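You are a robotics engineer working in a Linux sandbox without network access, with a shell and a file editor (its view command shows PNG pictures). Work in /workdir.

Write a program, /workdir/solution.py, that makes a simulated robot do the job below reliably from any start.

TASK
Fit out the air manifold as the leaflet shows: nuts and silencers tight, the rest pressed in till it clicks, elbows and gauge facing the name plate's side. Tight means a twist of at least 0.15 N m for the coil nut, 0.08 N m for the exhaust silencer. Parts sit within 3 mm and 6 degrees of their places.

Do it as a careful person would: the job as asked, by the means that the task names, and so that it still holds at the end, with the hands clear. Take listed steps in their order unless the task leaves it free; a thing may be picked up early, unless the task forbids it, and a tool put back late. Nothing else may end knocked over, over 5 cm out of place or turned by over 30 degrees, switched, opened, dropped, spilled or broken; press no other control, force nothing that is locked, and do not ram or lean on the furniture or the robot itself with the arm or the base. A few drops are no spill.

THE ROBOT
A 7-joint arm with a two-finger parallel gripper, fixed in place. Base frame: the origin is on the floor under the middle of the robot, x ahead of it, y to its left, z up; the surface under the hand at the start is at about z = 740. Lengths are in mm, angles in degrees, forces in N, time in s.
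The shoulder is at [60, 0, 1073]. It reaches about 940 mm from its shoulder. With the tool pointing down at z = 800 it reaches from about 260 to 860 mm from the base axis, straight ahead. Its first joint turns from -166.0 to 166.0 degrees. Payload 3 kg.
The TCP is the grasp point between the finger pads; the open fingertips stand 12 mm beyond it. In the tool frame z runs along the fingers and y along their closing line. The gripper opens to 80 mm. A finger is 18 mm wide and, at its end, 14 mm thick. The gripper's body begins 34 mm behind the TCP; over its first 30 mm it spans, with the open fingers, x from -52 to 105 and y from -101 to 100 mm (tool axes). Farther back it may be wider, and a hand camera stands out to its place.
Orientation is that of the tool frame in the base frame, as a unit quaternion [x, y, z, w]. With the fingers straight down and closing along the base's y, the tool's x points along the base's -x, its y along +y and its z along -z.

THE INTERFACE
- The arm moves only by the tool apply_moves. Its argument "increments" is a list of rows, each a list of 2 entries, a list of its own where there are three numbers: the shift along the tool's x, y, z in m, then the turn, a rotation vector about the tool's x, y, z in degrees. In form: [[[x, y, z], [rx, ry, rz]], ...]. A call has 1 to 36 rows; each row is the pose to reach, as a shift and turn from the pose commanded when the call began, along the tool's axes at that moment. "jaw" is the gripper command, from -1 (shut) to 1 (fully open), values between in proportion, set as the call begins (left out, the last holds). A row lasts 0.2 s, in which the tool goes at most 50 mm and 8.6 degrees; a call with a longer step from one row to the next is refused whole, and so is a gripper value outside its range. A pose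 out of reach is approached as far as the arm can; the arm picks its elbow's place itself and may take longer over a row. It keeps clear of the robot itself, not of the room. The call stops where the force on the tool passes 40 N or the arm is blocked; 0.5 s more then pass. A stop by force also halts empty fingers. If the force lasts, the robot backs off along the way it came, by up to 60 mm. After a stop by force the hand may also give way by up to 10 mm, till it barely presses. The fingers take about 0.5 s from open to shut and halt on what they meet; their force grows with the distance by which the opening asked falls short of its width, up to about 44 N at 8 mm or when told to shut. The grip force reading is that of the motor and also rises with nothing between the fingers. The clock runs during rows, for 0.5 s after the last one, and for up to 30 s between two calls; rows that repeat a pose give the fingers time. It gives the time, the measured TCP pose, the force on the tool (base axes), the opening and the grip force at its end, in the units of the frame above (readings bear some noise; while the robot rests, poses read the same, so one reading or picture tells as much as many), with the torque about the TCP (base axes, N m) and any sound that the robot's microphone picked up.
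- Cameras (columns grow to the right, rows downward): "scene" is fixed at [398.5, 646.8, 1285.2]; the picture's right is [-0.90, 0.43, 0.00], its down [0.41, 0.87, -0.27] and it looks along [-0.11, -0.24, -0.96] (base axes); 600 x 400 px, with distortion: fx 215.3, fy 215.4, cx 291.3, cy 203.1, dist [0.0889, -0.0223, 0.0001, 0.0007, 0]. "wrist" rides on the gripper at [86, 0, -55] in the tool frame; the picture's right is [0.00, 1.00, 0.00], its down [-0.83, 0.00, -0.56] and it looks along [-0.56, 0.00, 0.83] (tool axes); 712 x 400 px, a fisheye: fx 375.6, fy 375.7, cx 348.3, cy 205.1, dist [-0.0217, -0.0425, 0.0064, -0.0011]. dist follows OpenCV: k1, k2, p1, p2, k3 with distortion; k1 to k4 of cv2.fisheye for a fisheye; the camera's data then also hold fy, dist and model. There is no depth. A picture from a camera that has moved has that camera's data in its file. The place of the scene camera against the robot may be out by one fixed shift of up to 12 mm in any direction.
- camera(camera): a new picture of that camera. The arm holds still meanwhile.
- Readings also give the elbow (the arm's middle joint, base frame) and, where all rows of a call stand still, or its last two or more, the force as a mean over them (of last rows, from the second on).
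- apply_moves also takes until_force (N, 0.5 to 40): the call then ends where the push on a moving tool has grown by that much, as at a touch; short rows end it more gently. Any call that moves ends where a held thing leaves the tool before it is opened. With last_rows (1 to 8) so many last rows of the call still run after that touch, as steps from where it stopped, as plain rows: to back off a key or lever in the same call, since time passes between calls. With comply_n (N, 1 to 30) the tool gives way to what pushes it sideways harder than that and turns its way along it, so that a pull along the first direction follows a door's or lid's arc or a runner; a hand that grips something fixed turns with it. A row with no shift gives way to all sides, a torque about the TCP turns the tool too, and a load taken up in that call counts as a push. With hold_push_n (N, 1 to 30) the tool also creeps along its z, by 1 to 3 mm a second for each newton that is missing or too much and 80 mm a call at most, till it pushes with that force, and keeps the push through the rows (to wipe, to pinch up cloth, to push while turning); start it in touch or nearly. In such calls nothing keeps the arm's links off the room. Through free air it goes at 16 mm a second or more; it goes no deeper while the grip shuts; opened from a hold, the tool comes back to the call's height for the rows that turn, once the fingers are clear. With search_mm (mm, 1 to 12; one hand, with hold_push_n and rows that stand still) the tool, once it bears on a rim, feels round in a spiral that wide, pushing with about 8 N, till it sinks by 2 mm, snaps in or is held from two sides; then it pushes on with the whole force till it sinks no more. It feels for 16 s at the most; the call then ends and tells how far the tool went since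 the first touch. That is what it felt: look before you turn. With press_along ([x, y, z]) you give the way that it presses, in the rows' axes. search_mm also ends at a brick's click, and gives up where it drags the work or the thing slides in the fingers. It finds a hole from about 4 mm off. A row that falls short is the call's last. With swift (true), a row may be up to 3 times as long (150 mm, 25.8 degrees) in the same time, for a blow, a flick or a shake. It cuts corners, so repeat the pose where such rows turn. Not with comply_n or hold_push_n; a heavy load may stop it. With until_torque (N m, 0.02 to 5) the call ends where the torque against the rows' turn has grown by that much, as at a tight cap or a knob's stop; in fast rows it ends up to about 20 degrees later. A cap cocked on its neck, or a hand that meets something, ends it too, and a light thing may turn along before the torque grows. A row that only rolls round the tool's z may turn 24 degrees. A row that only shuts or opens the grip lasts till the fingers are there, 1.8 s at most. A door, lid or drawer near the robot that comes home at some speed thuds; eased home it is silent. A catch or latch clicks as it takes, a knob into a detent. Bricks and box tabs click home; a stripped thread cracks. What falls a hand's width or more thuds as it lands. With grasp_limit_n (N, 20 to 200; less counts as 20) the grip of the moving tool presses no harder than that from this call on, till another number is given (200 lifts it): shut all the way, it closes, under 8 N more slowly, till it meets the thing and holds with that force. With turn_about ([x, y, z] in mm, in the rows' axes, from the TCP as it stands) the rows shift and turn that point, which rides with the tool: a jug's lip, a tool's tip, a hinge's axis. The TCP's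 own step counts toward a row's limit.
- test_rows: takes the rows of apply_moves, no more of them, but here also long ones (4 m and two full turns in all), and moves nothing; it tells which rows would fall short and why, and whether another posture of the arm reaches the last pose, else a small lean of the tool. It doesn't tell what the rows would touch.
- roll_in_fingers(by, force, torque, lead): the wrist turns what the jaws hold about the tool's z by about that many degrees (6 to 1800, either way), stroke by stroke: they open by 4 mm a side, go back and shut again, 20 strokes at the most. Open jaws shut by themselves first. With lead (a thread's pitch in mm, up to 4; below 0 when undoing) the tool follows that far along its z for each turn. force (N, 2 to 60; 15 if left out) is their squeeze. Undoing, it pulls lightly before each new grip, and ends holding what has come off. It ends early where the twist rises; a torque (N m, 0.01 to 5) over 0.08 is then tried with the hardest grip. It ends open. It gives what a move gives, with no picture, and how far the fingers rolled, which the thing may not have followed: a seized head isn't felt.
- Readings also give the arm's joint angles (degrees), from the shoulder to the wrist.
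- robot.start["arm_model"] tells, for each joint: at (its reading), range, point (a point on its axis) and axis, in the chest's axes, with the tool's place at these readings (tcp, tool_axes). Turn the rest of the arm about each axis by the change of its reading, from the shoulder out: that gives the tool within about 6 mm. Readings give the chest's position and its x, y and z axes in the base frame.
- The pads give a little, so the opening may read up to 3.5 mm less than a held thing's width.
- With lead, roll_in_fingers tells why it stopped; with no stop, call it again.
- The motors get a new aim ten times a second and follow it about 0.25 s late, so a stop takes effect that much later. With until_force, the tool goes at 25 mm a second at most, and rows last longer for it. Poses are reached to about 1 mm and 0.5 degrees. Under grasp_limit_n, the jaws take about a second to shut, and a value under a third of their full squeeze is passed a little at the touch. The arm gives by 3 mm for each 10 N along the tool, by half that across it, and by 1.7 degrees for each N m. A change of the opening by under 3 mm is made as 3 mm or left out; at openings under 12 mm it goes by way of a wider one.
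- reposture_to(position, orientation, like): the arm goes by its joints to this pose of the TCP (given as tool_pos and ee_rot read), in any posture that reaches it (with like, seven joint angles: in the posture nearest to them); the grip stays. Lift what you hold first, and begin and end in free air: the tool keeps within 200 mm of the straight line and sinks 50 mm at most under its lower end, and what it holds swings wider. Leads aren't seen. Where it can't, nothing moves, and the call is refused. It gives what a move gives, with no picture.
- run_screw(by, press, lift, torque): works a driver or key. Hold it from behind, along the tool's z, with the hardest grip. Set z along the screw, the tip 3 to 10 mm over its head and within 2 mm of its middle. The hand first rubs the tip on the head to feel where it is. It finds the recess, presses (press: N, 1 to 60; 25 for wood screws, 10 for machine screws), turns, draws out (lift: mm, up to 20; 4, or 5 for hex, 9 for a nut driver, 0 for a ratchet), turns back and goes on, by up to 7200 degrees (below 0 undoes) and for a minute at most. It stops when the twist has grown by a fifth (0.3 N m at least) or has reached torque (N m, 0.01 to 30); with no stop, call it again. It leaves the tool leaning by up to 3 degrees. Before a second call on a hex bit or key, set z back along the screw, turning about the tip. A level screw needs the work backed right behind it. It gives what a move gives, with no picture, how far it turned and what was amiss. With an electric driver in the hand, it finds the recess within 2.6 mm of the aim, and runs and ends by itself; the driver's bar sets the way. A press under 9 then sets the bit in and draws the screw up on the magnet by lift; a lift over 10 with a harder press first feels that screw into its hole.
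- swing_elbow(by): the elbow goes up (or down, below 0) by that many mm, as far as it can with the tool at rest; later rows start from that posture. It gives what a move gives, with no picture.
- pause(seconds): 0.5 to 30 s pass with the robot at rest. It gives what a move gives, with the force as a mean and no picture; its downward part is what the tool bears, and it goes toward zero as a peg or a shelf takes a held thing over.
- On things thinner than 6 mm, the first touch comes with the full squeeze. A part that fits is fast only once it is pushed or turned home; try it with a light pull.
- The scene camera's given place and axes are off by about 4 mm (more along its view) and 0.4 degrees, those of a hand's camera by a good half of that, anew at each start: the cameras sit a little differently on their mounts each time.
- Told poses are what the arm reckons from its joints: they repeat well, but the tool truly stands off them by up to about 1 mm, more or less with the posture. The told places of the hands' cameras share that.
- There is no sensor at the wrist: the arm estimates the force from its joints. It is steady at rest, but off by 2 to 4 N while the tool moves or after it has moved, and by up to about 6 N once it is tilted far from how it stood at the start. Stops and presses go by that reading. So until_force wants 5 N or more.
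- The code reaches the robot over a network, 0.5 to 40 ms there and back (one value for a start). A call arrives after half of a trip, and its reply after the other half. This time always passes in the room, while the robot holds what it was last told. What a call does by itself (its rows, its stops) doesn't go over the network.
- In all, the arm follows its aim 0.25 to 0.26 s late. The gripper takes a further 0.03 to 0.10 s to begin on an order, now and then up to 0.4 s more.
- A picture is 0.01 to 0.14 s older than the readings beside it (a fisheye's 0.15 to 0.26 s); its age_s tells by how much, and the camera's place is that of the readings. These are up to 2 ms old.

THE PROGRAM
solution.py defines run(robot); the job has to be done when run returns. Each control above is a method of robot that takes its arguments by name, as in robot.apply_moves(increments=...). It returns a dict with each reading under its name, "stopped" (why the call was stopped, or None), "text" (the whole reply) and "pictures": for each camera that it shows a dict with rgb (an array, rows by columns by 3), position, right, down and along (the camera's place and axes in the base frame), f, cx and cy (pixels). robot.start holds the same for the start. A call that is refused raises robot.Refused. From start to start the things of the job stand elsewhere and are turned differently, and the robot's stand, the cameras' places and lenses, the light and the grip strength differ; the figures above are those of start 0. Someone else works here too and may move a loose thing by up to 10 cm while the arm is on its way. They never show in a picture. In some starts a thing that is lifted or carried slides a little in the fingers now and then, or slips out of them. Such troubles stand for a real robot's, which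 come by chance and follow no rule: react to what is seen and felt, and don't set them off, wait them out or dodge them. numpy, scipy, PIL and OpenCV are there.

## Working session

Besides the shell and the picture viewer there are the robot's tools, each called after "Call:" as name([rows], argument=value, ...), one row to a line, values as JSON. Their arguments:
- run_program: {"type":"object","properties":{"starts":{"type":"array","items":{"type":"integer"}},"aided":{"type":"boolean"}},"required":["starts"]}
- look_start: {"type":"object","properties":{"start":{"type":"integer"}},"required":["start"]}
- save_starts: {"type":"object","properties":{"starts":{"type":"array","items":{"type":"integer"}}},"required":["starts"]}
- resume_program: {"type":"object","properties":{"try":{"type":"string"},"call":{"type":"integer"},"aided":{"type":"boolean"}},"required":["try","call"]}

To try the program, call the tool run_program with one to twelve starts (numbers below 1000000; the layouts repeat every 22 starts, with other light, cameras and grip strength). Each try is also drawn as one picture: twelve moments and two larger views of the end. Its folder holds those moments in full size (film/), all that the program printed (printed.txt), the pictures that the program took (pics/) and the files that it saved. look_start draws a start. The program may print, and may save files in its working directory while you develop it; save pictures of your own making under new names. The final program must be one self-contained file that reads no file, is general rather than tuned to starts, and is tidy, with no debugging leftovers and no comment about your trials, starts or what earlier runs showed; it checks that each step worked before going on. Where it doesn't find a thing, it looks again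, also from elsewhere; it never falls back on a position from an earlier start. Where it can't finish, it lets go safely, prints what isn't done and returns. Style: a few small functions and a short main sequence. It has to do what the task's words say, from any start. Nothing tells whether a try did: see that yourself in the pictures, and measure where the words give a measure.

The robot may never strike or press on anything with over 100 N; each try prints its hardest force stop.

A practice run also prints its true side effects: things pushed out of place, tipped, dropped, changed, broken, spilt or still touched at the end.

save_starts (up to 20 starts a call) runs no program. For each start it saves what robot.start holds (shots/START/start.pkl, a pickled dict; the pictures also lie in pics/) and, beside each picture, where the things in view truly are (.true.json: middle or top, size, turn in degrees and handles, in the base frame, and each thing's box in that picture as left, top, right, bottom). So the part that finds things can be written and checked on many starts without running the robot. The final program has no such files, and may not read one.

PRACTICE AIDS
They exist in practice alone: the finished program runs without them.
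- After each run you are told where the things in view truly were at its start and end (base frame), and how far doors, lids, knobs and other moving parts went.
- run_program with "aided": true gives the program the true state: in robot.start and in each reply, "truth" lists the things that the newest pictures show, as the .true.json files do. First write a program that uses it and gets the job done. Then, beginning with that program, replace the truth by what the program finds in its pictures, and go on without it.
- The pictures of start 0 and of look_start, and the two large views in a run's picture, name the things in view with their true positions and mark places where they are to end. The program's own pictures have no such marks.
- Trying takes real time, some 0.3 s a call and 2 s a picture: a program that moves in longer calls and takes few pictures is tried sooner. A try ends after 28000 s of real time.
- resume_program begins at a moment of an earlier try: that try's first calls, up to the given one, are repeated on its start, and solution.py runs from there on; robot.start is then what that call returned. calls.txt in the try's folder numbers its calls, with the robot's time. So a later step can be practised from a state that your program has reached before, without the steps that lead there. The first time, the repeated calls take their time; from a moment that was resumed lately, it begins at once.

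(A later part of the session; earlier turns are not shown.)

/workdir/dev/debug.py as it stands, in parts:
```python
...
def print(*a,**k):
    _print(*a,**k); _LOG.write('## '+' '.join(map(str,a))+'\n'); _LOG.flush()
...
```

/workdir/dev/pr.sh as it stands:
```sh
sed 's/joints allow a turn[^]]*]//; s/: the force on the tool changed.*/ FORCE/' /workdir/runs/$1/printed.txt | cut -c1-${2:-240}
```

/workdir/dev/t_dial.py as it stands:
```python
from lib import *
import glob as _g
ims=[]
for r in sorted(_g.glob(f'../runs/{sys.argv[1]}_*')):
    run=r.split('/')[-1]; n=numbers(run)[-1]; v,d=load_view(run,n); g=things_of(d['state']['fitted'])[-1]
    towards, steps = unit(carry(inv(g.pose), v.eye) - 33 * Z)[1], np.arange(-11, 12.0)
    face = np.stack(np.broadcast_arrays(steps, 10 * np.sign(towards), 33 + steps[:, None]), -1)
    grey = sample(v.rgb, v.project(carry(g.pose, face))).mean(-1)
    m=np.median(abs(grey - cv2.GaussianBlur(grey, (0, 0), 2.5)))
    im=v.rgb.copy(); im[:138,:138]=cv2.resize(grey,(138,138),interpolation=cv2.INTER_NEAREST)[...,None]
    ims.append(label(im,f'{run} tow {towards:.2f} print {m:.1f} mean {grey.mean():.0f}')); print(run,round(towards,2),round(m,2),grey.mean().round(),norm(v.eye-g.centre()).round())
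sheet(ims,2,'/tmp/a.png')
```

Call:
run_program(starts=[110,111,112,113,114,115,116,117,118,119,120])

```text
start 110: the program ran to its end; ended at 2756 s after 1091 calls; force stops 0; side effects: none; picture: runs/029_start110/film.png
truly, at the start (base frame, mm): manifold block middle [475.0, 332.0, 777.0], turned -42.0 degrees; solenoid coil middle [819.0, -17.0, 756.0], turned -111.0 degrees; solenoid coil middle [484.0, 164.0, 756.0], turned -170.0 degrees; solenoid coil middle [725.0, -45.0, 756.0], turned -166.0 degrees; coil nut middle [740.0, 363.0, 746.0], turned 96.0 degrees; coil plug middle [885.0, 271.0, 753.0], turned 83.0 degrees; elbow fitting middle [290.0, 440.0, 747.0], turned 149.0 degrees; blanking cap middle [340.0, 722.0, 747.0], turned 71.0 degrees; coil nut middle [616.0, 178.0, 746.0], turned -101.0 degrees; coil plug middle [535.0, 17.0, 753.0], turned -17.0 degrees; elbow fitting middle [301.0, 810.0, 747.0], turned -144.0 degrees; blanking cap middle [162.0, 485.0, 747.0], turned -19.0 degrees; coil nut middle [744.0, 30.0, 746.0], turned 70.0 degrees; coil plug middle [570.0, 431.0, 753.0], turned 135.0 degrees; elbow fitting middle [218.0, 395.0, 747.0], turned 91.0 degrees; blanking cap middle [126.0, 445.0, 747.0], turned -77.0 degrees
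truly, at the end (base frame, mm): manifold block middle [475.0, 331.0, 777.0], turned -42.0 degrees; solenoid coil middle [495.0, 353.0, 790.0], turned -42.0 degrees; solenoid coil middle [542.0, 310.0, 790.0], turned -42.0 degrees; solenoid coil middle [447.0, 396.0, 790.0], turned -43.0 degrees; coil nut middle [532.0, 299.0, 812.0], turned 148.0 degrees; coil plug middle [508.0, 367.0, 797.0], turned -42.0 degrees; elbow fitting middle [393.0, 360.0, 779.0], turned -42.0 degrees; blanking cap middle [469.0, 301.0, 775.0], turned -169.0 degrees; coil nut middle [485.0, 342.0, 812.0], turned -68.0 degrees; coil plug middle [460.0, 410.0, 797.0], turned -42.0 degrees; elbow fitting middle [488.0, 274.0, 779.0], turned -42.0 degrees; blanking cap middle [422.0, 344.0, 775.0], turned -4.0 degrees; coil nut middle [437.0, 385.0, 812.0], turned -176.0 degrees; coil plug middle [555.0, 324.0, 798.0], turned -42.0 degrees; elbow fitting middle [440.0, 317.0, 779.0], turned -42.0 degrees; blanking cap middle [517.0, 258.0, 775.0], turned -11.0 degrees
survey 87.6 cpu 61 fix [3.4 0.4 1.5 0.1 0.  0.3] parts 18 {}
Trying again: the silencer slipped out of the fingers.
Trying again: the coil slipped out of the fingers.
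Trying again: the cap slipped out of the fingers.
The manifold is fitted out.
end t 2755.6 cpu 389 calls 1091

start 111: the program ran to its end; ended at 2603 s after 1025 calls; force stops 0; side effects: none; picture: runs/029_start111/film.png
truly, at the start (base frame, mm): manifold block middle [491.0, 532.0, 777.0], turned -67.0 degrees; solenoid coil middle [621.0, 149.0, 756.0], turned 32.0 degrees; solenoid coil middle [401.0, 359.0, 756.0], turned 106.0 degrees; solenoid coil middle [454.0, 269.0, 756.0], turned 174.0 degrees; coil nut middle [582.0, 51.0, 746.0], turned 160.0 degrees; coil plug middle [665.0, 279.0, 753.0], turned -60.0 degrees; elbow fitting middle [289.0, 538.0, 747.0], turned 35.0 degrees; blanking cap middle [366.0, 712.0, 747.0], turned -44.0 degrees; coil nut middle [379.0, 426.0, 746.0], turned 48.0 degrees; coil plug middle [732.0, 115.0, 753.0], turned -116.0 degrees; elbow fitting middle [348.0, 750.0, 747.0], turned -50.0 degrees; blanking cap middle [171.0, 443.0, 747.0], turned -53.0 degrees; coil nut middle [543.0, 187.0, 746.0], turned 99.0 degrees; coil plug middle [605.0, 336.0, 753.0], turned 39.0 degrees; elbow fitting middle [240.0, 468.0, 747.0], turned 105.0 degrees; blanking cap middle [125.0, 637.0, 747.0], turned -85.0 degrees
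truly, at the end (base frame, mm): manifold block middle [491.0, 532.0, 777.0], turned -67.0 degrees; solenoid coil middle [518.0, 544.0, 790.0], turned -67.0 degrees; solenoid coil middle [542.0, 485.0, 790.0], turned -67.0 degrees; solenoid coil middle [493.0, 603.0, 790.0], turned -67.0 degrees; coil nut middle [479.0, 596.0, 812.0], turned -107.0 degrees; coil plug middle [511.0, 610.0, 798.0], turned -67.0 degrees; elbow fitting middle [453.0, 534.0, 779.0], turned -67.0 degrees; blanking cap middle [498.0, 448.0, 775.0], turned 143.0 degrees; coil nut middle [529.0, 478.0, 812.0], turned 36.0 degrees; coil plug middle [536.0, 551.0, 798.0], turned -67.0 degrees; elbow fitting middle [478.0, 475.0, 779.0], turned -67.0 degrees; blanking cap middle [448.0, 566.0, 775.0], turned 169.0 degrees; coil nut middle [504.0, 537.0, 812.0], turned 151.0 degrees; coil plug middle [560.0, 492.0, 797.0], turned -67.0 degrees; elbow fitting middle [428.0, 592.0, 779.0], turned -67.0 degrees; blanking cap middle [473.0, 507.0, 775.0], turned 146.0 degrees
survey 86.6 cpu 75 fix [ 0.5  0.3  1.4 -0.1  0.3 -0.1] parts 18 {}
Trying again: the elbow does not lie as it did.
Trying again: the elbow does not lie as it did.
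Trying again: the elbow does not lie as it did.
The manifold is fitted out.
end t 2602.9 cpu 360 calls 1026

start 112: the program ran to its end; ended at 2896 s after 1185 calls; force stops 1, the hardest at 40 N; side effects: none; picture: runs/029_start112/film.png
truly, at the start (base frame, mm): manifold block middle [565.0, 120.0, 777.0], turned -90.0 degrees; solenoid coil middle [320.0, 65.0, 756.0], turned -126.0 degrees; solenoid coil middle [360.0, -35.0, 756.0], turned -135.0 degrees; solenoid coil middle [420.0, -296.0, 756.0], turned 28.0 degrees; coil nut middle [477.0, 201.0, 746.0], turned 42.0 degrees; coil plug middle [743.0, -154.0, 753.0], turned -57.0 degrees; elbow fitting middle [331.0, 451.0, 747.0], turned -144.0 degrees; blanking cap middle [717.0, 446.0, 747.0], turned 129.0 degrees; coil nut middle [478.0, 141.0, 746.0], turned 112.0 degrees; coil plug middle [400.0, 85.0, 753.0], turned 44.0 degrees; elbow fitting middle [623.0, 316.0, 747.0], turned -129.0 degrees; blanking cap middle [286.0, 261.0, 747.0], turned -65.0 degrees; coil nut middle [663.0, -372.0, 746.0], turned -178.0 degrees; coil plug middle [349.0, -137.0, 753.0], turned -117.0 degrees; elbow fitting middle [690.0, 525.0, 747.0], turned 53.0 degrees; blanking cap middle [406.0, 303.0, 747.0], turned 68.0 degrees
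truly, at the end (base frame, mm): manifold block middle [563.0, 119.0, 777.0], turned -90.0 degrees; solenoid coil middle [592.0, 118.0, 790.0], turned -90.0 degrees; solenoid coil middle [592.0, 54.0, 790.0], turned -90.0 degrees; solenoid coil middle [592.0, 182.0, 790.0], turned -91.0 degrees; coil nut middle [577.0, 183.0, 812.0], turned 172.0 degrees; coil plug middle [611.0, 54.0, 798.0], turned -90.0 degrees; elbow fitting middle [529.0, 199.0, 779.0], turned -90.0 degrees; blanking cap middle [537.0, 39.0, 775.0], turned 102.0 degrees; coil nut middle [577.0, 119.0, 812.0], turned -129.0 degrees; coil plug middle [612.0, 182.0, 797.0], turned -90.0 degrees; elbow fitting middle [529.0, 135.0, 779.0], turned -90.0 degrees; blanking cap middle [537.0, 103.0, 775.0], turned 100.0 degrees; coil nut middle [577.0, 55.0, 812.0], turned -12.0 degrees; coil plug middle [611.0, 118.0, 798.0], turned -90.0 degrees; elbow fitting middle [529.0, 71.0, 779.0], turned -90.0 degrees; blanking cap middle [537.0, 167.0, 775.0], turned 101.0 degrees
survey 159.6 cpu 80 fix [-0.1  0.9  2.2  0.   0.  -0.1] parts 18 {}
Trying again: the coil slipped out of the fingers.
Trying again: the hand met something on its way to the coil.
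Trying again: the hand met something on its way to the coil.
Trying again: the hand met something on its way to the coil.
Trying again: the hand met something on its way to the coil.
Trying again: the nut slipped out of the fingers.
Trying again: the plug slipped out of the fingers.
Trying again: the elbow slipped out of the fingers.
The manifold is fitted out.
end t 2895.9 cpu 406 calls 1185

start 113: the program ran to its end; ended at 2666 s after 1095 calls; force stops 0; side effects: none; picture: runs/029_start113/film.png
truly, at the start (base frame, mm): manifold block middle [413.0, 397.0, 777.0], turned 123.0 degrees; solenoid coil middle [823.0, 310.0, 756.0], turned -72.0 degrees; solenoid coil middle [486.0, 151.0, 756.0], turned 52.0 degrees; solenoid coil middle [780.0, 104.0, 756.0], turned -177.0 degrees; coil nut middle [622.0, 266.0, 746.0], turned 35.0 degrees; coil plug middle [585.0, 473.0, 753.0], turned 145.0 degrees; elbow fitting middle [201.0, 400.0, 747.0], turned 98.0 degrees; blanking cap middle [399.0, 739.0, 747.0], turned -123.0 degrees; coil nut middle [552.0, 234.0, 746.0], turned -103.0 degrees; coil plug middle [852.0, 182.0, 753.0], turned 180.0 degrees; elbow fitting middle [70.0, 559.0, 747.0], turned -1.0 degrees; blanking cap middle [539.0, 522.0, 747.0], turned -177.0 degrees; coil nut middle [641.0, 413.0, 746.0], turned 61.0 degrees; coil plug middle [645.0, 174.0, 753.0], turned 37.0 degrees; elbow fitting middle [388.0, 799.0, 747.0], turned -65.0 degrees; blanking cap middle [145.0, 817.0, 747.0], turned 97.0 degrees
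truly, at the end (base frame, mm): manifold block middle [412.0, 396.0, 777.0], turned 124.0 degrees; solenoid coil middle [423.0, 327.0, 790.0], turned 124.0 degrees; solenoid coil middle [387.0, 380.0, 790.0], turned 123.0 degrees; solenoid coil middle [352.0, 434.0, 790.0], turned 123.0 degrees; coil nut middle [436.0, 335.0, 812.0], turned 140.0 degrees; coil plug middle [407.0, 316.0, 798.0], turned 123.0 degrees; elbow fitting middle [414.0, 455.0, 779.0], turned 124.0 degrees; blanking cap middle [425.0, 424.0, 775.0], turned 142.0 degrees; coil nut middle [400.0, 388.0, 812.0], turned -98.0 degrees; coil plug middle [336.0, 423.0, 798.0], turned 124.0 degrees; elbow fitting middle [484.0, 348.0, 779.0], turned 123.0 degrees; blanking cap middle [389.0, 477.0, 775.0], turned 134.0 degrees; coil nut middle [365.0, 442.0, 812.0], turned 144.0 degrees; coil plug middle [371.0, 370.0, 798.0], turned 123.0 degrees; elbow fitting middle [449.0, 402.0, 779.0], turned 123.0 degrees; blanking cap middle [460.0, 371.0, 775.0], turned 142.0 degrees
survey 85.3 cpu 63 fix [ 0.3 -0.4 -1.1 -0.4  0.2  0.1] parts 18 {}
Trying again: the silencer does not lie as it did.
Trying again: the coil slipped out of the fingers.
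Trying again: there is no room to set the plug in.
Trying again: the elbow slipped out of the fingers.
The manifold is fitted out.
end t 2665.8 cpu 390 calls 1094

start 114: the program ran to its end; ended at 2760 s after 1127 calls; force stops 0; side effects: none; picture: runs/029_start114/film.png
truly, at the start (base frame, mm): manifold block middle [95.0, 606.0, 777.0], turned -37.0 degrees; solenoid coil middle [563.0, 197.0, 756.0], turned 135.0 degrees; solenoid coil middle [583.0, 340.0, 756.0], turned -43.0 degrees; solenoid coil middle [446.0, 199.0, 756.0], turned 84.0 degrees; coil nut middle [464.0, 472.0, 746.0], turned -177.0 degrees; coil plug middle [539.0, 108.0, 753.0], turned 143.0 degrees; elbow fitting middle [264.0, 611.0, 747.0], turned -8.0 degrees; blanking cap middle [-2.0, 783.0, 747.0], turned 153.0 degrees; coil nut middle [526.0, 241.0, 746.0], turned -48.0 degrees; coil plug middle [473.0, 319.0, 753.0], turned -160.0 degrees; elbow fitting middle [389.0, 722.0, 747.0], turned 158.0 degrees; blanking cap middle [287.0, 833.0, 747.0], turned -99.0 degrees; coil nut middle [497.0, 530.0, 746.0], turned -71.0 degrees; coil plug middle [516.0, 399.0, 753.0], turned -172.0 degrees; elbow fitting middle [344.0, 779.0, 747.0], turned 142.0 degrees; blanking cap middle [375.0, 589.0, 747.0], turned 96.0 degrees
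truly, at the end (base frame, mm): manifold block middle [95.0, 605.0, 777.0], turned -37.0 degrees; solenoid coil middle [62.0, 667.0, 790.0], turned -37.0 degrees; solenoid coil middle [113.0, 628.0, 790.0], turned -37.0 degrees; solenoid coil middle [164.0, 589.0, 790.0], turned -37.0 degrees; coil nut middle [53.0, 655.0, 812.0], turned -122.0 degrees; coil plug middle [176.0, 605.0, 798.0], turned -37.0 degrees; elbow fitting middle [113.0, 549.0, 779.0], turned -38.0 degrees; blanking cap middle [92.0, 575.0, 775.0], turned -18.0 degrees; coil nut middle [155.0, 577.0, 812.0], turned 105.0 degrees; coil plug middle [74.0, 682.0, 798.0], turned -37.0 degrees; elbow fitting middle [11.0, 626.0, 779.0], turned -37.0 degrees; blanking cap middle [143.0, 536.0, 775.0], turned -27.0 degrees; coil nut middle [104.0, 616.0, 812.0], turned -24.0 degrees; coil plug middle [125.0, 644.0, 798.0], turned -38.0 degrees; elbow fitting middle [62.0, 588.0, 779.0], turned -37.0 degrees; blanking cap middle [41.0, 613.0, 775.0], turned -16.0 degrees
survey 89.1 cpu 59 fix [ 1.1  2.9  5.   0.  -0.  -0.1] parts 18 {}
Trying again: the silencer slipped out of the fingers.
Trying again: the coil slipped out of the fingers.
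Trying again: the nut slipped out of the fingers.
The manifold is fitted out.
end t 2760.0 cpu 385 calls 1126

start 115: the program ran to its end; ended at 2530 s after 1015 calls; force stops 0; side effects: none; picture: runs/029_start115/film.png
truly, at the start (base frame, mm): manifold block middle [412.0, 484.0, 777.0], turned -134.0 degrees; solenoid coil middle [410.0, 330.0, 756.0], turned -151.0 degrees; solenoid coil middle [427.0, 135.0, 756.0], turned 67.0 degrees; solenoid coil middle [487.0, 391.0, 756.0], turned -157.0 degrees; coil nut middle [336.0, 215.0, 746.0], turned 125.0 degrees; coil plug middle [583.0, 248.0, 753.0], turned -149.0 degrees; elbow fitting middle [377.0, 667.0, 747.0], turned 77.0 degrees; blanking cap middle [341.0, 780.0, 747.0], turned 139.0 degrees; coil nut middle [565.0, 457.0, 746.0], turned -27.0 degrees; coil plug middle [641.0, 412.0, 753.0], turned 83.0 degrees; elbow fitting middle [297.0, 718.0, 747.0], turned -131.0 degrees; blanking cap middle [196.0, 501.0, 747.0], turned -92.0 degrees; coil nut middle [479.0, 185.0, 746.0], turned 44.0 degrees; coil plug middle [534.0, 302.0, 753.0], turned -69.0 degrees; elbow fitting middle [292.0, 529.0, 747.0], turned 16.0 degrees; blanking cap middle [206.0, 331.0, 747.0], turned 77.0 degrees
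truly, at the end (base frame, mm): manifold block middle [410.0, 485.0, 777.0], turned -134.0 degrees; solenoid coil middle [432.0, 465.0, 790.0], turned -134.0 degrees; solenoid coil middle [387.0, 418.0, 790.0], turned -134.0 degrees; solenoid coil middle [476.0, 511.0, 790.0], turned -134.0 degrees; coil nut middle [376.0, 429.0, 812.0], turned 151.0 degrees; coil plug middle [490.0, 498.0, 798.0], turned -134.0 degrees; elbow fitting middle [441.0, 566.0, 779.0], turned -134.0 degrees; blanking cap middle [336.0, 445.0, 775.0], turned -100.0 degrees; coil nut middle [465.0, 521.0, 812.0], turned -108.0 degrees; coil plug middle [401.0, 405.0, 798.0], turned -134.0 degrees; elbow fitting middle [353.0, 474.0, 779.0], turned -134.0 degrees; blanking cap middle [425.0, 537.0, 775.0], turned 64.0 degrees; coil nut middle [420.0, 475.0, 812.0], turned 63.0 degrees; coil plug middle [446.0, 451.0, 798.0], turned -134.0 degrees; elbow fitting middle [397.0, 520.0, 779.0], turned -134.0 degrees; blanking cap middle [381.0, 491.0, 775.0], turned -115.0 degrees
survey 82.5 cpu 70 fix [-0.8 -1.   1.1 -0.1  0.1  0. ] parts 18 {}
The manifold is fitted out.
end t 2530.1 cpu 338 calls 1016

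start 116: the program ran to its end; ended at 2738 s after 1088 calls; force stops 1, the hardest at 40 N; side effects: none; picture: runs/029_start116/film.png
truly, at the start (base frame, mm): manifold block middle [473.0, 433.0, 777.0], turned -38.0 degrees; solenoid coil middle [385.0, 126.0, 756.0], turned 6.0 degrees; solenoid coil middle [689.0, 309.0, 756.0], turned -112.0 degrees; solenoid coil middle [665.0, 17.0, 756.0], turned 79.0 degrees; coil nut middle [529.0, 90.0, 746.0], turned 177.0 degrees; coil plug middle [494.0, -2.0, 753.0], turned -58.0 degrees; elbow fitting middle [207.0, 470.0, 747.0], turned -99.0 degrees; coil nut middle [822.0, 316.0, 746.0], turned 67.0 degrees; coil plug middle [386.0, 301.0, 753.0], turned 13.0 degrees; elbow fitting middle [220.0, 806.0, 747.0], turned 97.0 degrees; blanking cap middle [283.0, 440.0, 747.0], turned -143.0 degrees; coil nut middle [463.0, 291.0, 746.0], turned -102.0 degrees; coil plug middle [675.0, 103.0, 753.0], turned -49.0 degrees; elbow fitting middle [403.0, 350.0, 747.0], turned -132.0 degrees; blanking cap middle [229.0, 251.0, 747.0], turned 21.0 degrees; pressure gauge middle [-13.0, 587.0, 750.0], turned 15.0 degrees
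truly, at the end (base frame, mm): manifold block middle [473.0, 432.0, 777.0], turned -38.0 degrees; solenoid coil middle [441.0, 494.0, 790.0], turned -39.0 degrees; solenoid coil middle [491.0, 455.0, 790.0], turned -39.0 degrees; solenoid coil middle [541.0, 415.0, 790.0], turned -39.0 degrees; coil nut middle [482.0, 443.0, 812.0], turned -60.0 degrees; coil plug middle [503.0, 470.0, 798.0], turned -39.0 degrees; elbow fitting middle [439.0, 415.0, 779.0], turned -39.0 degrees; blanking cap middle [419.0, 441.0, 775.0], turned 155.0 degrees; coil nut middle [532.0, 403.0, 812.0], turned -104.0 degrees; coil plug middle [553.0, 430.0, 797.0], turned -39.0 degrees; elbow fitting middle [489.0, 375.0, 779.0], turned -38.0 degrees; blanking cap middle [519.0, 362.0, 775.0], turned 12.0 degrees; coil nut middle [431.0, 482.0, 812.0], turned 15.0 degrees; coil plug middle [453.0, 510.0, 797.0], turned -38.0 degrees; elbow fitting middle [389.0, 455.0, 779.0], turned -38.0 degrees; blanking cap middle [469.0, 401.0, 775.0], turned 152.0 degrees
survey 83.1 cpu 60 fix [0.  1.2 2.8 0.  0.1 0.2] parts 18 {}
Trying again: there is no room to grip the elbow.
Trying again: the elbow does not lie as it did.
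Trying again: the hand met something.
The manifold is fitted out.
end t 2737.9 cpu 418 calls 1088

start 117: the program ran to its end; ended at 2643 s after 1083 calls; force stops 0; side effects: none; picture: runs/029_start117/film.png
truly, at the start (base frame, mm): manifold block middle [675.0, -14.0, 777.0], turned 84.0 degrees; solenoid coil middle [440.0, 18.0, 756.0], turned 82.0 degrees; solenoid coil middle [758.0, -218.0, 756.0], turned -4.0 degrees; solenoid coil middle [505.0, -81.0, 756.0], turned 50.0 degrees; coil nut middle [422.0, -230.0, 746.0], turned 136.0 degrees; coil plug middle [499.0, -229.0, 753.0], turned -35.0 degrees; elbow fitting middle [795.0, 281.0, 747.0], turned 106.0 degrees; blanking cap middle [505.0, 184.0, 747.0], turned -147.0 degrees; coil nut middle [811.0, -259.0, 746.0], turned 112.0 degrees; coil plug middle [583.0, -446.0, 753.0], turned 75.0 degrees; elbow fitting middle [699.0, 347.0, 747.0], turned -94.0 degrees; blanking cap middle [406.0, 234.0, 747.0], turned -2.0 degrees; coil nut middle [779.0, -66.0, 746.0], turned -16.0 degrees; coil plug middle [572.0, -327.0, 753.0], turned -18.0 degrees; elbow fitting middle [536.0, 108.0, 747.0], turned 12.0 degrees; blanking cap middle [399.0, 65.0, 747.0], turned -151.0 degrees
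truly, at the end (base frame, mm): manifold block middle [673.0, -15.0, 777.0], turned 84.0 degrees; solenoid coil middle [652.0, 52.0, 790.0], turned 84.0 degrees; solenoid coil middle [638.0, -75.0, 790.0], turned 84.0 degrees; solenoid coil middle [644.0, -11.0, 790.0], turned 84.0 degrees; coil nut middle [652.0, -77.0, 812.0], turned -121.0 degrees; coil plug middle [625.0, -9.0, 798.0], turned 84.0 degrees; elbow fitting middle [705.0, -34.0, 779.0], turned 83.0 degrees; blanking cap middle [701.0, -2.0, 775.0], turned 101.0 degrees; coil nut middle [659.0, -13.0, 812.0], turned -163.0 degrees; coil plug middle [632.0, 54.0, 798.0], turned 84.0 degrees; elbow fitting middle [712.0, 29.0, 779.0], turned 84.0 degrees; blanking cap middle [708.0, 62.0, 775.0], turned 97.0 degrees; coil nut middle [666.0, 50.0, 812.0], turned 67.0 degrees; coil plug middle [618.0, -73.0, 798.0], turned 84.0 degrees; elbow fitting middle [698.0, -98.0, 779.0], turned 84.0 degrees; blanking cap middle [694.0, -65.0, 775.0], turned 94.0 degrees
survey 95.8 cpu 70 fix [ 0.6 -0.   0.6 -0.   0.2  0.1] parts 18 {}
Trying again: the elbow slipped out of the fingers.
Trying again: the arm could not be swung over.
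Trying again: the arm could not be swung over.
Trying again: the arm could not be swung over.
Trying again: the arm could not be swung over.
The manifold is fitted out.
end t 2643.1 cpu 384 calls 1052

start 118: the program ran to its end; ended at 2548 s after 991 calls; force stops 0; side effects: none; picture: runs/029_start118/film.png
truly, at the start (base frame, mm): manifold block middle [330.0, 383.0, 777.0], turned 136.0 degrees; solenoid coil middle [798.0, 162.0, 756.0], turned -154.0 degrees; solenoid coil middle [755.0, 402.0, 756.0], turned 36.0 degrees; solenoid coil middle [483.0, 431.0, 756.0], turned 153.0 degrees; coil nut middle [609.0, 427.0, 746.0], turned -19.0 degrees; coil plug middle [612.0, 330.0, 753.0], turned -41.0 degrees; elbow fitting middle [213.0, 750.0, 747.0], turned 84.0 degrees; blanking cap middle [362.0, 624.0, 747.0], turned -28.0 degrees; coil nut middle [544.0, 291.0, 746.0], turned -72.0 degrees; coil plug middle [622.0, 522.0, 753.0], turned 29.0 degrees; elbow fitting middle [47.0, 650.0, 747.0], turned -111.0 degrees; coil nut middle [458.0, 159.0, 746.0], turned -18.0 degrees; coil plug middle [471.0, 512.0, 753.0], turned -27.0 degrees; elbow fitting middle [22.0, 591.0, 747.0], turned -129.0 degrees; blanking cap middle [171.0, 789.0, 747.0], turned -146.0 degrees; pressure gauge middle [138.0, 417.0, 750.0], turned 83.0 degrees
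truly, at the end (base frame, mm): manifold block middle [329.0, 381.0, 777.0], turned 136.0 degrees; solenoid coil middle [263.0, 405.0, 790.0], turned 136.0 degrees; solenoid coil middle [355.0, 316.0, 790.0], turned 136.0 degrees; solenoid coil middle [309.0, 360.0, 790.0], turned 136.0 degrees; coil nut middle [319.0, 371.0, 812.0], turned 26.0 degrees; coil plug middle [296.0, 346.0, 798.0], turned 136.0 degrees; elbow fitting middle [410.0, 350.0, 779.0], turned 136.0 degrees; blanking cap middle [381.0, 366.0, 775.0], turned 152.0 degrees; coil nut middle [365.0, 327.0, 812.0], turned 62.0 degrees; coil plug middle [249.0, 391.0, 798.0], turned 136.0 degrees; elbow fitting middle [318.0, 439.0, 779.0], turned 136.0 degrees; blanking cap middle [335.0, 411.0, 775.0], turned 155.0 degrees; coil nut middle [273.0, 415.0, 812.0], turned 71.0 degrees; coil plug middle [342.0, 302.0, 798.0], turned 136.0 degrees; elbow fitting middle [364.0, 394.0, 779.0], turned 136.0 degrees; blanking cap middle [289.0, 455.0, 775.0], turned 168.0 degrees
survey 81.9 cpu 64 fix [-1.   0.3  2.3  0.  -0.1 -0.1] parts 18 {}
Trying again: the coil does not lie as it did.
Trying again: the cap slipped out of the fingers.
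Trying again: the cap does not lie as it did.
The manifold is fitted out.
end t 2548.0 cpu 369 calls 992

start 119: the program ran to its end; ended at 2478 s after 995 calls; force stops 1, the hardest at 55 N; side effects: none; picture: runs/029_start119/film.png
truly, at the start (base frame, mm): manifold block middle [453.0, 541.0, 777.0], turned -57.0 degrees; solenoid coil middle [493.0, 329.0, 756.0], turned 20.0 degrees; solenoid coil middle [727.0, 349.0, 756.0], turned -89.0 degrees; solenoid coil middle [512.0, 117.0, 756.0], turned -19.0 degrees; coil nut middle [516.0, 258.0, 746.0], turned -54.0 degrees; coil plug middle [413.0, 276.0, 753.0], turned 43.0 degrees; elbow fitting middle [346.0, 461.0, 747.0], turned 81.0 degrees; blanking cap middle [85.0, 488.0, 747.0], turned -101.0 degrees; coil nut middle [419.0, 399.0, 746.0], turned -96.0 degrees; coil plug middle [619.0, 225.0, 753.0], turned 124.0 degrees; elbow fitting middle [-23.0, 799.0, 747.0], turned 33.0 degrees; blanking cap middle [259.0, 543.0, 747.0], turned 109.0 degrees; coil nut middle [622.0, 429.0, 746.0], turned -117.0 degrees; coil plug middle [633.0, 142.0, 753.0], turned 143.0 degrees; elbow fitting middle [29.0, 545.0, 747.0], turned -93.0 degrees; blanking cap middle [338.0, 820.0, 747.0], turned -130.0 degrees
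truly, at the end (base frame, mm): manifold block middle [453.0, 541.0, 777.0], turned -57.0 degrees; solenoid coil middle [512.0, 503.0, 790.0], turned -57.0 degrees; solenoid coil middle [443.0, 610.0, 790.0], turned -58.0 degrees; solenoid coil middle [478.0, 557.0, 790.0], turned -58.0 degrees; coil nut middle [465.0, 548.0, 812.0], turned -72.0 degrees; coil plug middle [529.0, 513.0, 798.0], turned -57.0 degrees; elbow fitting middle [450.0, 482.0, 779.0], turned -58.0 degrees; blanking cap middle [405.0, 567.0, 775.0], turned -1.0 degrees; coil nut middle [430.0, 602.0, 812.0], turned -6.0 degrees; coil plug middle [460.0, 621.0, 797.0], turned -57.0 degrees; elbow fitting middle [416.0, 536.0, 779.0], turned -57.0 degrees; blanking cap middle [440.0, 513.0, 775.0], turned 143.0 degrees; coil nut middle [499.0, 494.0, 812.0], turned 16.0 degrees; coil plug middle [494.0, 567.0, 797.0], turned -57.0 degrees; elbow fitting middle [381.0, 590.0, 779.0], turned -57.0 degrees; blanking cap middle [474.0, 459.0, 775.0], turned 136.0 degrees
survey 85.3 cpu 53 fix [-0.5  0.7  2.1 -0.2  0.1 -0.3] parts 18 {}
Trying again: the elbow slipped out of the fingers.
The manifold is fitted out.
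end t 2477.5 cpu 317 calls 996

start 120: the program ran to its end; ended at 2625 s after 1031 calls; force stops 0; side effects: none; picture: runs/029_start120/film.png
truly, at the start (base frame, mm): manifold block middle [326.0, 353.0, 777.0], turned -50.0 degrees; solenoid coil middle [481.0, 514.0, 756.0], turned -146.0 degrees; solenoid coil middle [618.0, 480.0, 756.0], turned 67.0 degrees; solenoid coil middle [509.0, 238.0, 756.0], turned -18.0 degrees; coil nut middle [519.0, 572.0, 746.0], turned 2.0 degrees; coil plug middle [697.0, 195.0, 753.0], turned 13.0 degrees; blanking cap middle [192.0, 558.0, 747.0], turned -7.0 degrees; coil nut middle [600.0, 194.0, 746.0], turned -126.0 degrees; coil plug middle [833.0, 243.0, 753.0], turned 91.0 degrees; elbow fitting middle [42.0, 752.0, 747.0], turned -156.0 degrees; blanking cap middle [355.0, 470.0, 747.0], turned -114.0 degrees; coil nut middle [479.0, 381.0, 746.0], turned -166.0 degrees; coil plug middle [826.0, 399.0, 753.0], turned 36.0 degrees; elbow fitting middle [422.0, 599.0, 747.0], turned -6.0 degrees; blanking cap middle [474.0, 666.0, 747.0], turned -128.0 degrees; pressure gauge middle [421.0, 438.0, 750.0], turned -31.0 degrees
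truly, at the end (base frame, mm): manifold block middle [325.0, 351.0, 777.0], turned -50.0 degrees; solenoid coil middle [347.0, 369.0, 790.0], turned -50.0 degrees; solenoid coil middle [307.0, 419.0, 790.0], turned -50.0 degrees; solenoid coil middle [389.0, 321.0, 790.0], turned -50.0 degrees; coil nut middle [295.0, 409.0, 812.0], turned 89.0 degrees; coil plug middle [362.0, 382.0, 798.0], turned -50.0 degrees; elbow fitting middle [248.0, 390.0, 779.0], turned -50.0 degrees; blanking cap middle [315.0, 322.0, 775.0], turned -41.0 degrees; coil nut middle [336.0, 360.0, 812.0], turned -4.0 degrees; coil plug middle [322.0, 431.0, 798.0], turned -50.0 degrees; elbow fitting middle [330.0, 292.0, 779.0], turned -51.0 degrees; blanking cap middle [274.0, 371.0, 775.0], turned -41.0 degrees; coil nut middle [377.0, 311.0, 812.0], turned 173.0 degrees; coil plug middle [404.0, 333.0, 797.0], turned -50.0 degrees; elbow fitting middle [289.0, 341.0, 779.0], turned -50.0 degrees; blanking cap middle [357.0, 273.0, 775.0], turned -33.0 degrees
survey 77.9 cpu 60 fix [ 1.4  1.9  0.9 -0.   0.  -0. ] parts 18 {}
The manifold is fitted out.
end t 2624.8 cpu 388 calls 1032
```

```bash
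cd /workdir/dev; python3 t_dial.py 029; python3 - <<'F'
import cv2
im=cv2.imread('/tmp/a.png'); print(im.shape)
h=400; tiles=[im[r*h:(r+1)*h,c*712:(c+1)*712] for r in range(im.shape[0]//h) for c in range(2)]
tiles=[cv2.resize(t,(570,320),interpolation=cv2.INTER_AREA) for t in tiles]
import numpy as np
cv2.imwrite('/tmp/a.png',np.vstack([np.hstack(tiles[i:i+3]) for i in range(0,12,3)]))
F
for s in 112 116 119; do echo == $s; grep -n "passed its limit" ../runs/029_start$s/log.txt | cut -c1-200; done
```

```text
029_start110 -0.66 7.99 185.0 207.0
029_start111 -0.66 7.05 174.0 207.0
029_start112 -0.66 6.65 177.0 207.0
029_start113 0.46 0.43 28.0 214.0
029_start114 -0.65 8.91 205.0 204.0
029_start115 0.67 0.42 18.0 207.0
029_start116 -0.65 7.66 173.0 207.0
029_start117 0.66 0.41 28.0 208.0
029_start118 0.66 0.62 18.0 206.0
029_start119 -0.66 6.05 154.0 206.0
029_start120 -0.66 7.82 189.0 208.0
(2400, 1424, 3)
== 112
1024:830 t2232.9 push<press_home<seat_part [608.4, 54.0, 809.5] F[-2.9, 1.6, 1.3] gap 25.5 q7 6 joints allow a turn about the tool's z of: [150.0, -250.0] | heard: snap | stops so far: 1, the hardest 
== 116
1024:825 t2207.2 move<grip<take [226.1, 801.3, 760.1] F[0.3, 0.9, 0.7] gap 23.4 q7 -139 joints allow a turn about the tool's z of: [280.0, -80.0] | stops so far: 1, the hardest at 40 N | stopped in ro
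== 119
748:615 t1806.3 push<press_home<seat_part [456.4, 618.5, 809.6] F[0.5, -0.2, -1.5] gap 25.4 q7 25 joints allow a turn about the tool's z of: [110.0, -260.0] | heard: snap | stops so far: 1, the hardes
```

View /tmp/a.png

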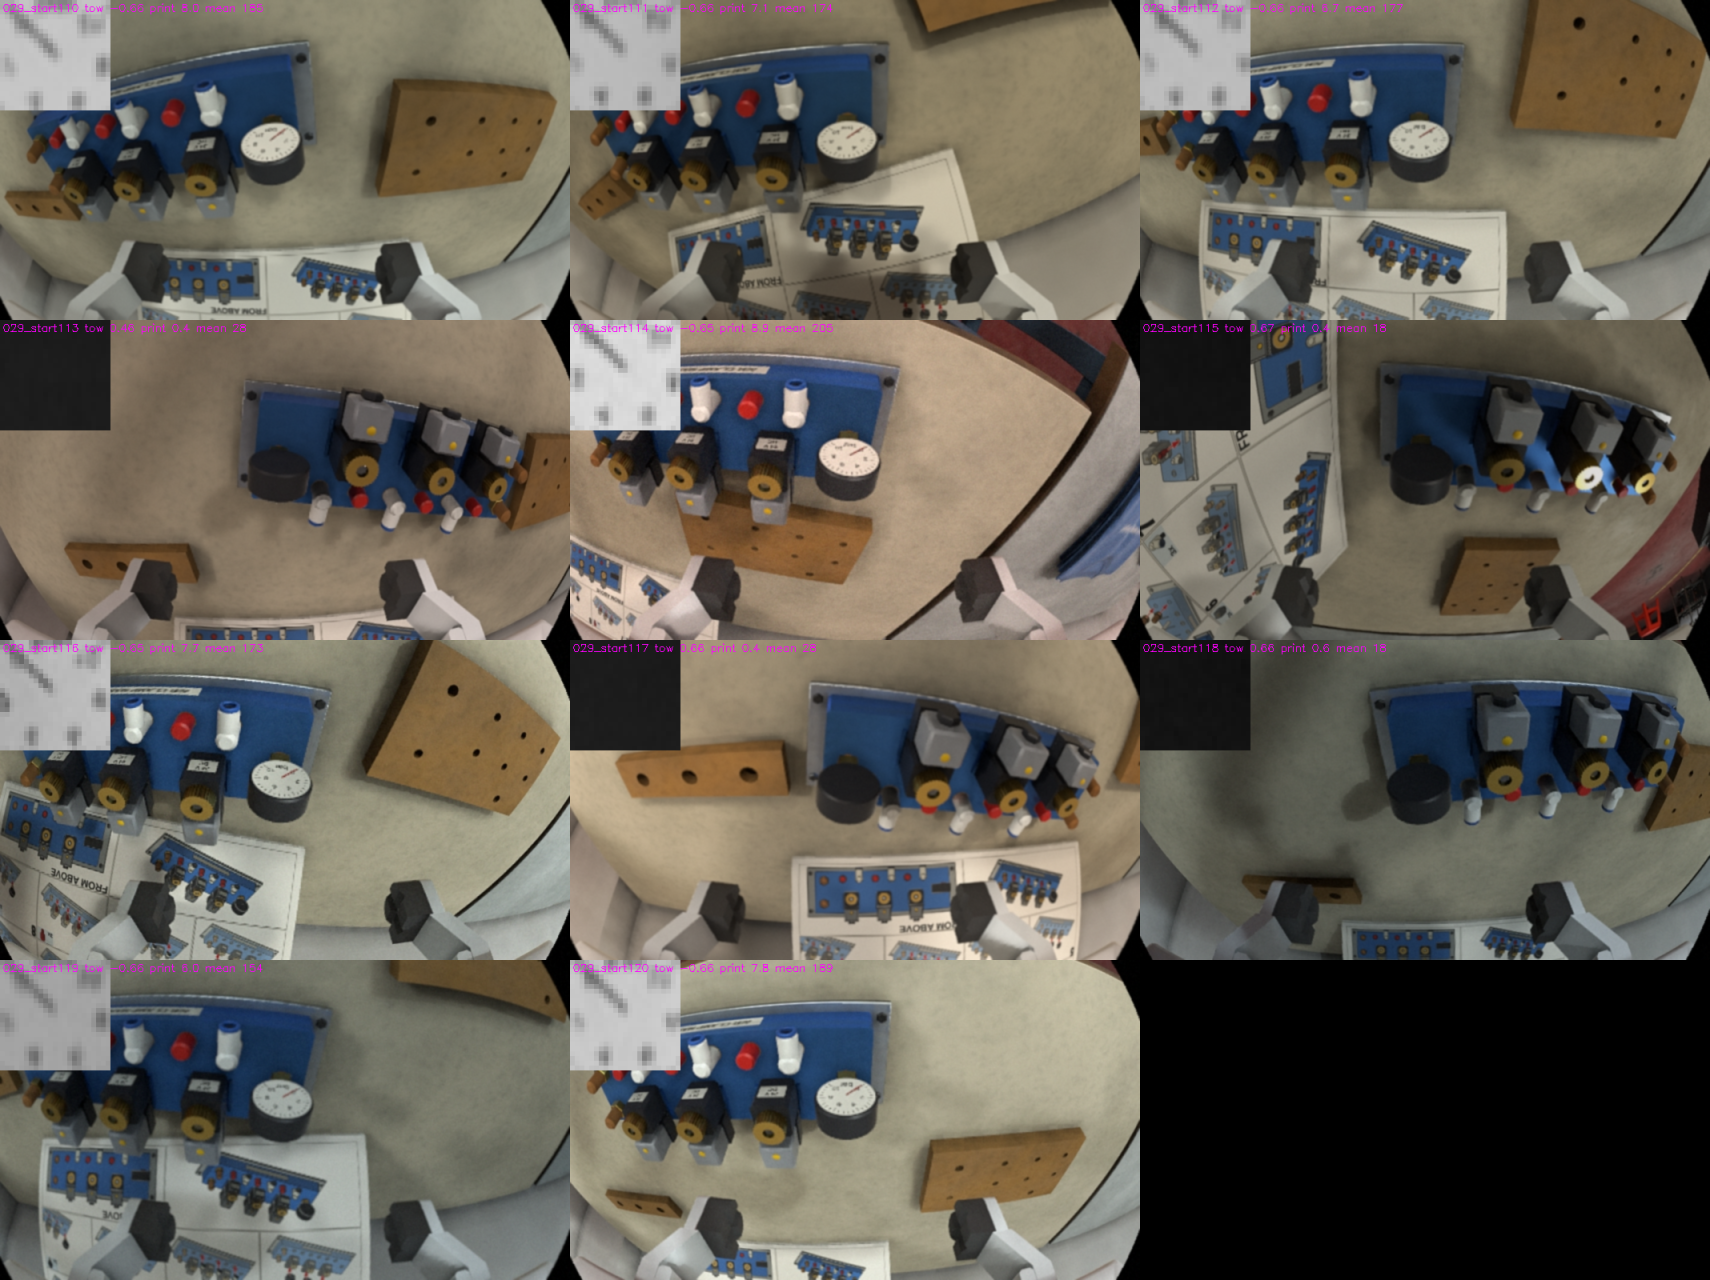

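```bash
cd /workdir/dev; echo 112; grep -n "coil slipped" ../runs/029_start112/log.txt; awk '/coil slipped/{p=1} p{print; if(++n>95) exit}' ../runs/029_start112/log.txt | grep -v "_picture<\|swing<" | sed 's/: the force on the tool changed.*/ FORCE/; s/joints allow a turn[^]]*]//; s/array//g' | cut -c1-170
```

```text
112
311:## Trying again: the coil slipped out of the fingers.
## Trying again: the coil slipped out of the fingers.
259 t693.6 move<grip<travel [350.3, -25.2, 849.8] F[-1.1, 0.3, 0.5] gap 79.6 q7 16 
## picture 262 look_down_at
##   make_out coil [359.8 -35.3 740.1] -> None
##   found coil [354.9 -87.3 754.1] [-1. -0.  0.]
## MOVE coil [320.   65.4 756.1] -> block [579.  119.2 774.2] w 28 lean 30 30 cost 2.3 cpu 126
263 t700.3 move<grip<travel [397.9, -49.0, 861.3] F[-0.6, 1.9, -0.9] gap 67.6 q7 5 
## picture 267 take
##   make_out coil [320.   65.4 740.1] -> ('same', ([-0.6,  0.3,  0. ,  0. ,  0. ,  0.1]))
268 t709.3 move<take<take [309.2, 74.3, 809.7] F[-1.1, 0.1, -0.5] gap 37.4 q7 -165 
269 t711.6 move<take<take [309.1, 73.7, 764.8] F[-0.3, 0.1, 1.0] gap 37.4 q7 -168 
270 t712.5 move<grip<take [308.8, 73.8, 764.8] F[-0.3, 0.2, 1.1] gap 28.1 q7 -168 
271 t713.7 move<go_straight<travel [308.7, 74.5, 814.6] F[-0.3, -0.5, -0.4] gap 28.1 q7 -164 
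273 t717.6 move<go_straight<travel [580.9, 119.4, 849.2] F[-0.3, 0.0, -1.1] gap 28.1 q7 -170 
## picture 275 sight
##   fit sight coil tool axes [ 0.1 -0.1  0.1] [0.2 0.1 0.2] agree 0.55
##   fit sight coil tool axes [ 0.1 -0.2  0.1] [0.2 0.2 0.2] agree 0.55
##   fit sight coil tool axes [-0.1  0.  -0.4] [ 0.1 -0.   0.1] agree 0.13
##   fit sight coil tool axes [ 0.8 -0.1  0.7] [0.3 0.7 0.1] agree 0.16
##   fit sight coil tool axes [0.3 0.1 0.1] [-0.   1.1  0. ] agree 0.08
##   fit sight block tool axes [-0.5  0.4  0.5] [ 0.1 -0.   0.1] agree 0.54
276 t719.7 move<insert<seat_part [580.0, 119.1, 844.3] F[-0.4, 0.7, -1.0] gap 28.1 q7 -170 
277 t721.8 move<insert<seat_part [580.2, 119.2, 827.9] F[-0.5, 0.2, -1.8] gap 28.1 q7 -170  | stopped in row 8 FORCE
278 t727.8 push<insert<seat_part [579.2, 118.6, 798.7] F[1.4, 1.4, -0.2] gap 28.1 q7 -170  | the tool went since the first touch: [-0.7, -0.3, 0.0] | stopped in row 8: it
279 t728.7 move<grip<let_go [579.1, 118.6, 798.7] F[0.3, 1.4, 0.3] gap 33.0 q7 -170 
280 t730.2 move<let_go<seat_part [578.9, 119.0, 843.8] F[-0.3, 1.4, -0.7] gap 33.0 q7 -170 
## picture 282 seat_part
##   fit seat_part coil tool axes [-0.5 -0.1  0.3] [-0.1 -0.3 -0. ] agree 0.65
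##   presence seat_part coil [0.45, 0.97]
283 t732.6 move<go_straight<travel [578.8, 118.8, 853.6] F[-0.7, 1.5, -0.7] gap 33.0 q7 -170 
284 t733.9 move<grip<travel [579.0, 118.9, 853.7] F[-0.5, 1.6, -0.5] gap 79.8 q7 -170 
## picture 288 look_down_at
## MOVE coil [ 419.3 -295.5  756.1] -> block [578.7 182.8 774. ] w 28 lean 0 0 cost 0.8 cpu 131
289 t743.4 move<grip<travel [450.4, -320.5, 861.5] F[0.5, 0.8, 1.1] gap 67.6 q7 -0 
## picture 292 take
##   make_out coil [ 419.3 -295.5  740. ] -> ('same', ([ 0.2, -0.3, -0. ,  0. ,  0. ,  0. ]))
293 t751.6 move<take<take [426.9, -308.3, 810.0] F[-0.7, 0.8, 0.8] gap 37.7 q7 -157 
294 t754.1 move<take<take [427.2, -309.0, 765.3] F[-1.9, -0.4, 1.2] gap 37.7 q7 -157 
295 t755.0 move<grip<take [427.0, -308.9, 765.1] F[-2.0, -0.3, 1.3] gap 28.1 q7 -157 
296 t756.8 move<go_straight<travel [426.2, -308.4, 849.7] F[-1.0, 0.5, -0.3] gap 28.1 q7 -157 
299 t763.9 move<go_straight<travel [578.8, 182.1, 850.1] F[-2.3, 0.1, 1.0] gap 28.1 q7 20 
## picture 301 sight
##   fit sight coil tool axes [ 0.  -0.3 -0.1] [ 0.  -0.3 -0.2] agree 0.40
##   fit sight coil tool axes [ 1.4 -0.  -0.5] [-0.4  0.8 -0.2] agree 0.43
##   fit sight coil tool axes [-1.  -0.4  1.3] [ 0.1 -1.3 -0.1] agree 0.20
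##   fit sight coil tool axes [-0.1 -0.5  0.8] [ 0.   4.2 -0. ] agree 0.17
##   fit sight coil tool axes [-2.3 -0.4 -1. ] [ 0.1 -5.5 -0.1] agree 0.21
##   fit sight block tool axes [-0.7  0.3  0.4] [ 0. -0.  0.] agree 0.47
302 t766.1 move<insert<seat_part [579.8, 183.1, 844.2] F[-1.3, -0.6, 0.4] gap 28.1 q7 20 
303 t768.1 move<insert<seat_part [579.6, 183.3, 828.4] F[-1.5, 0.0, 2.0] gap 28.1 q7 20  | stopped in row 8 FORCE
304 t787.3 push<insert<seat_part [578.5, 182.9, 799.0] F[7.9, 2.7, 0.5] gap 28.1 q7 22  | the tool went since the first touch: [-0.6, -0.3, -0.2]
305 t788.6 move<grip<let_go [578.4, 182.9, 799.0] F[-1.6, 0.5, 0.5] gap 33.0 q7 22 
306 t790.1 move<let_go<seat_part [575.6, 181.8, 842.0] F[-2.0, 0.4, -0.2] gap 33.0 q7 21 
## picture 308 seat_part
##   fit seat_part coil tool axes [ 0.3 -0.1  0.4] [ 0.  -0.3  0.6] agree 0.46
##   presence seat_part coil [0.54, 0.88]
## MOVE coil [354.9 -87.3 754.1] -> table [ 470.1 -316.5  754. ] w 41.906234613211836 lean -20 -20 cost 6.7 cpu 137
309 t795.0 move<go_straight<travel [575.5, 181.8, 849.8] F[-1.1, 0.4, 0.7] gap 33.0 q7 21 
310 t796.2 move<grip<travel [575.6, 181.8, 849.8] F[-1.1, 0.5, 0.7] gap 79.8 q7 21 
312 t800.5 move<go_straight<travel [350.9, -85.0, 801.1] F[-0.8, 1.7, 1.6] gap 79.8 q7 14 
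## picture 314 take
##   make_out coil [354.9 -87.3 740.1] -> ('same', ([-0.5, -0.2, -0. , -0. ,  0. ,  0.3]))
315 t804.6 move<take<take [350.8, -85.0, 801.1] F[-0.5, 1.7, 1.5] gap 52.0 q7 13 
316 t806.8 move<take<take [350.6, -84.7, 766.5] F[-0.1, 1.2, 1.6] gap 52.0 q7 10 
317 t808.2 move<grip<take [350.5, -84.6, 766.0] F[0.0, 1.8, 1.5] gap 32.0 q7 10 
318 t809.3 move<go_straight<travel [351.1, -85.1, 816.1] F[-0.6, 0.6, 0.0] gap 32.0 q7 15 
320 t813.1 move<go_straight<travel [472.0, -335.5, 781.1] F[-1.0, 0.8, -0.1] gap 32.0 q7 5 
321 t814.9 move<lay_down<fit_part [471.5, -335.5, 765.9] F[-2.1, 0.9, 0.7] gap 32.0 q7 5 
322 t816.1 move<grip<let_go [471.5, -335.5, 765.9] F[-2.3, 0.8, 0.6] gap 36.9 q7 5 
323 t817.6 move<let_go<lay_down [470.9, -335.0, 811.1] F[-1.4, 1.2, -0.5] gap 36.9 q7 5 
324 t821.1 move<grip<travel [471.0, -335.1, 810.9] F[-1.6, 1.3, -0.4] gap 80.1 q7 5 
## picture 327 look_down_at
##   make_out coil [ 475.5 -338.2  740. ] -> ('coil', ([ 473.5, -337.8,  754. ]), ([-1., -0.,  0.]))
## MOVE coil [ 473.5 -337.8  754. ] -> table [ 407.5 -364.8  740. ] w 30 lean 30 -60 cost 6.6 cpu 145
```

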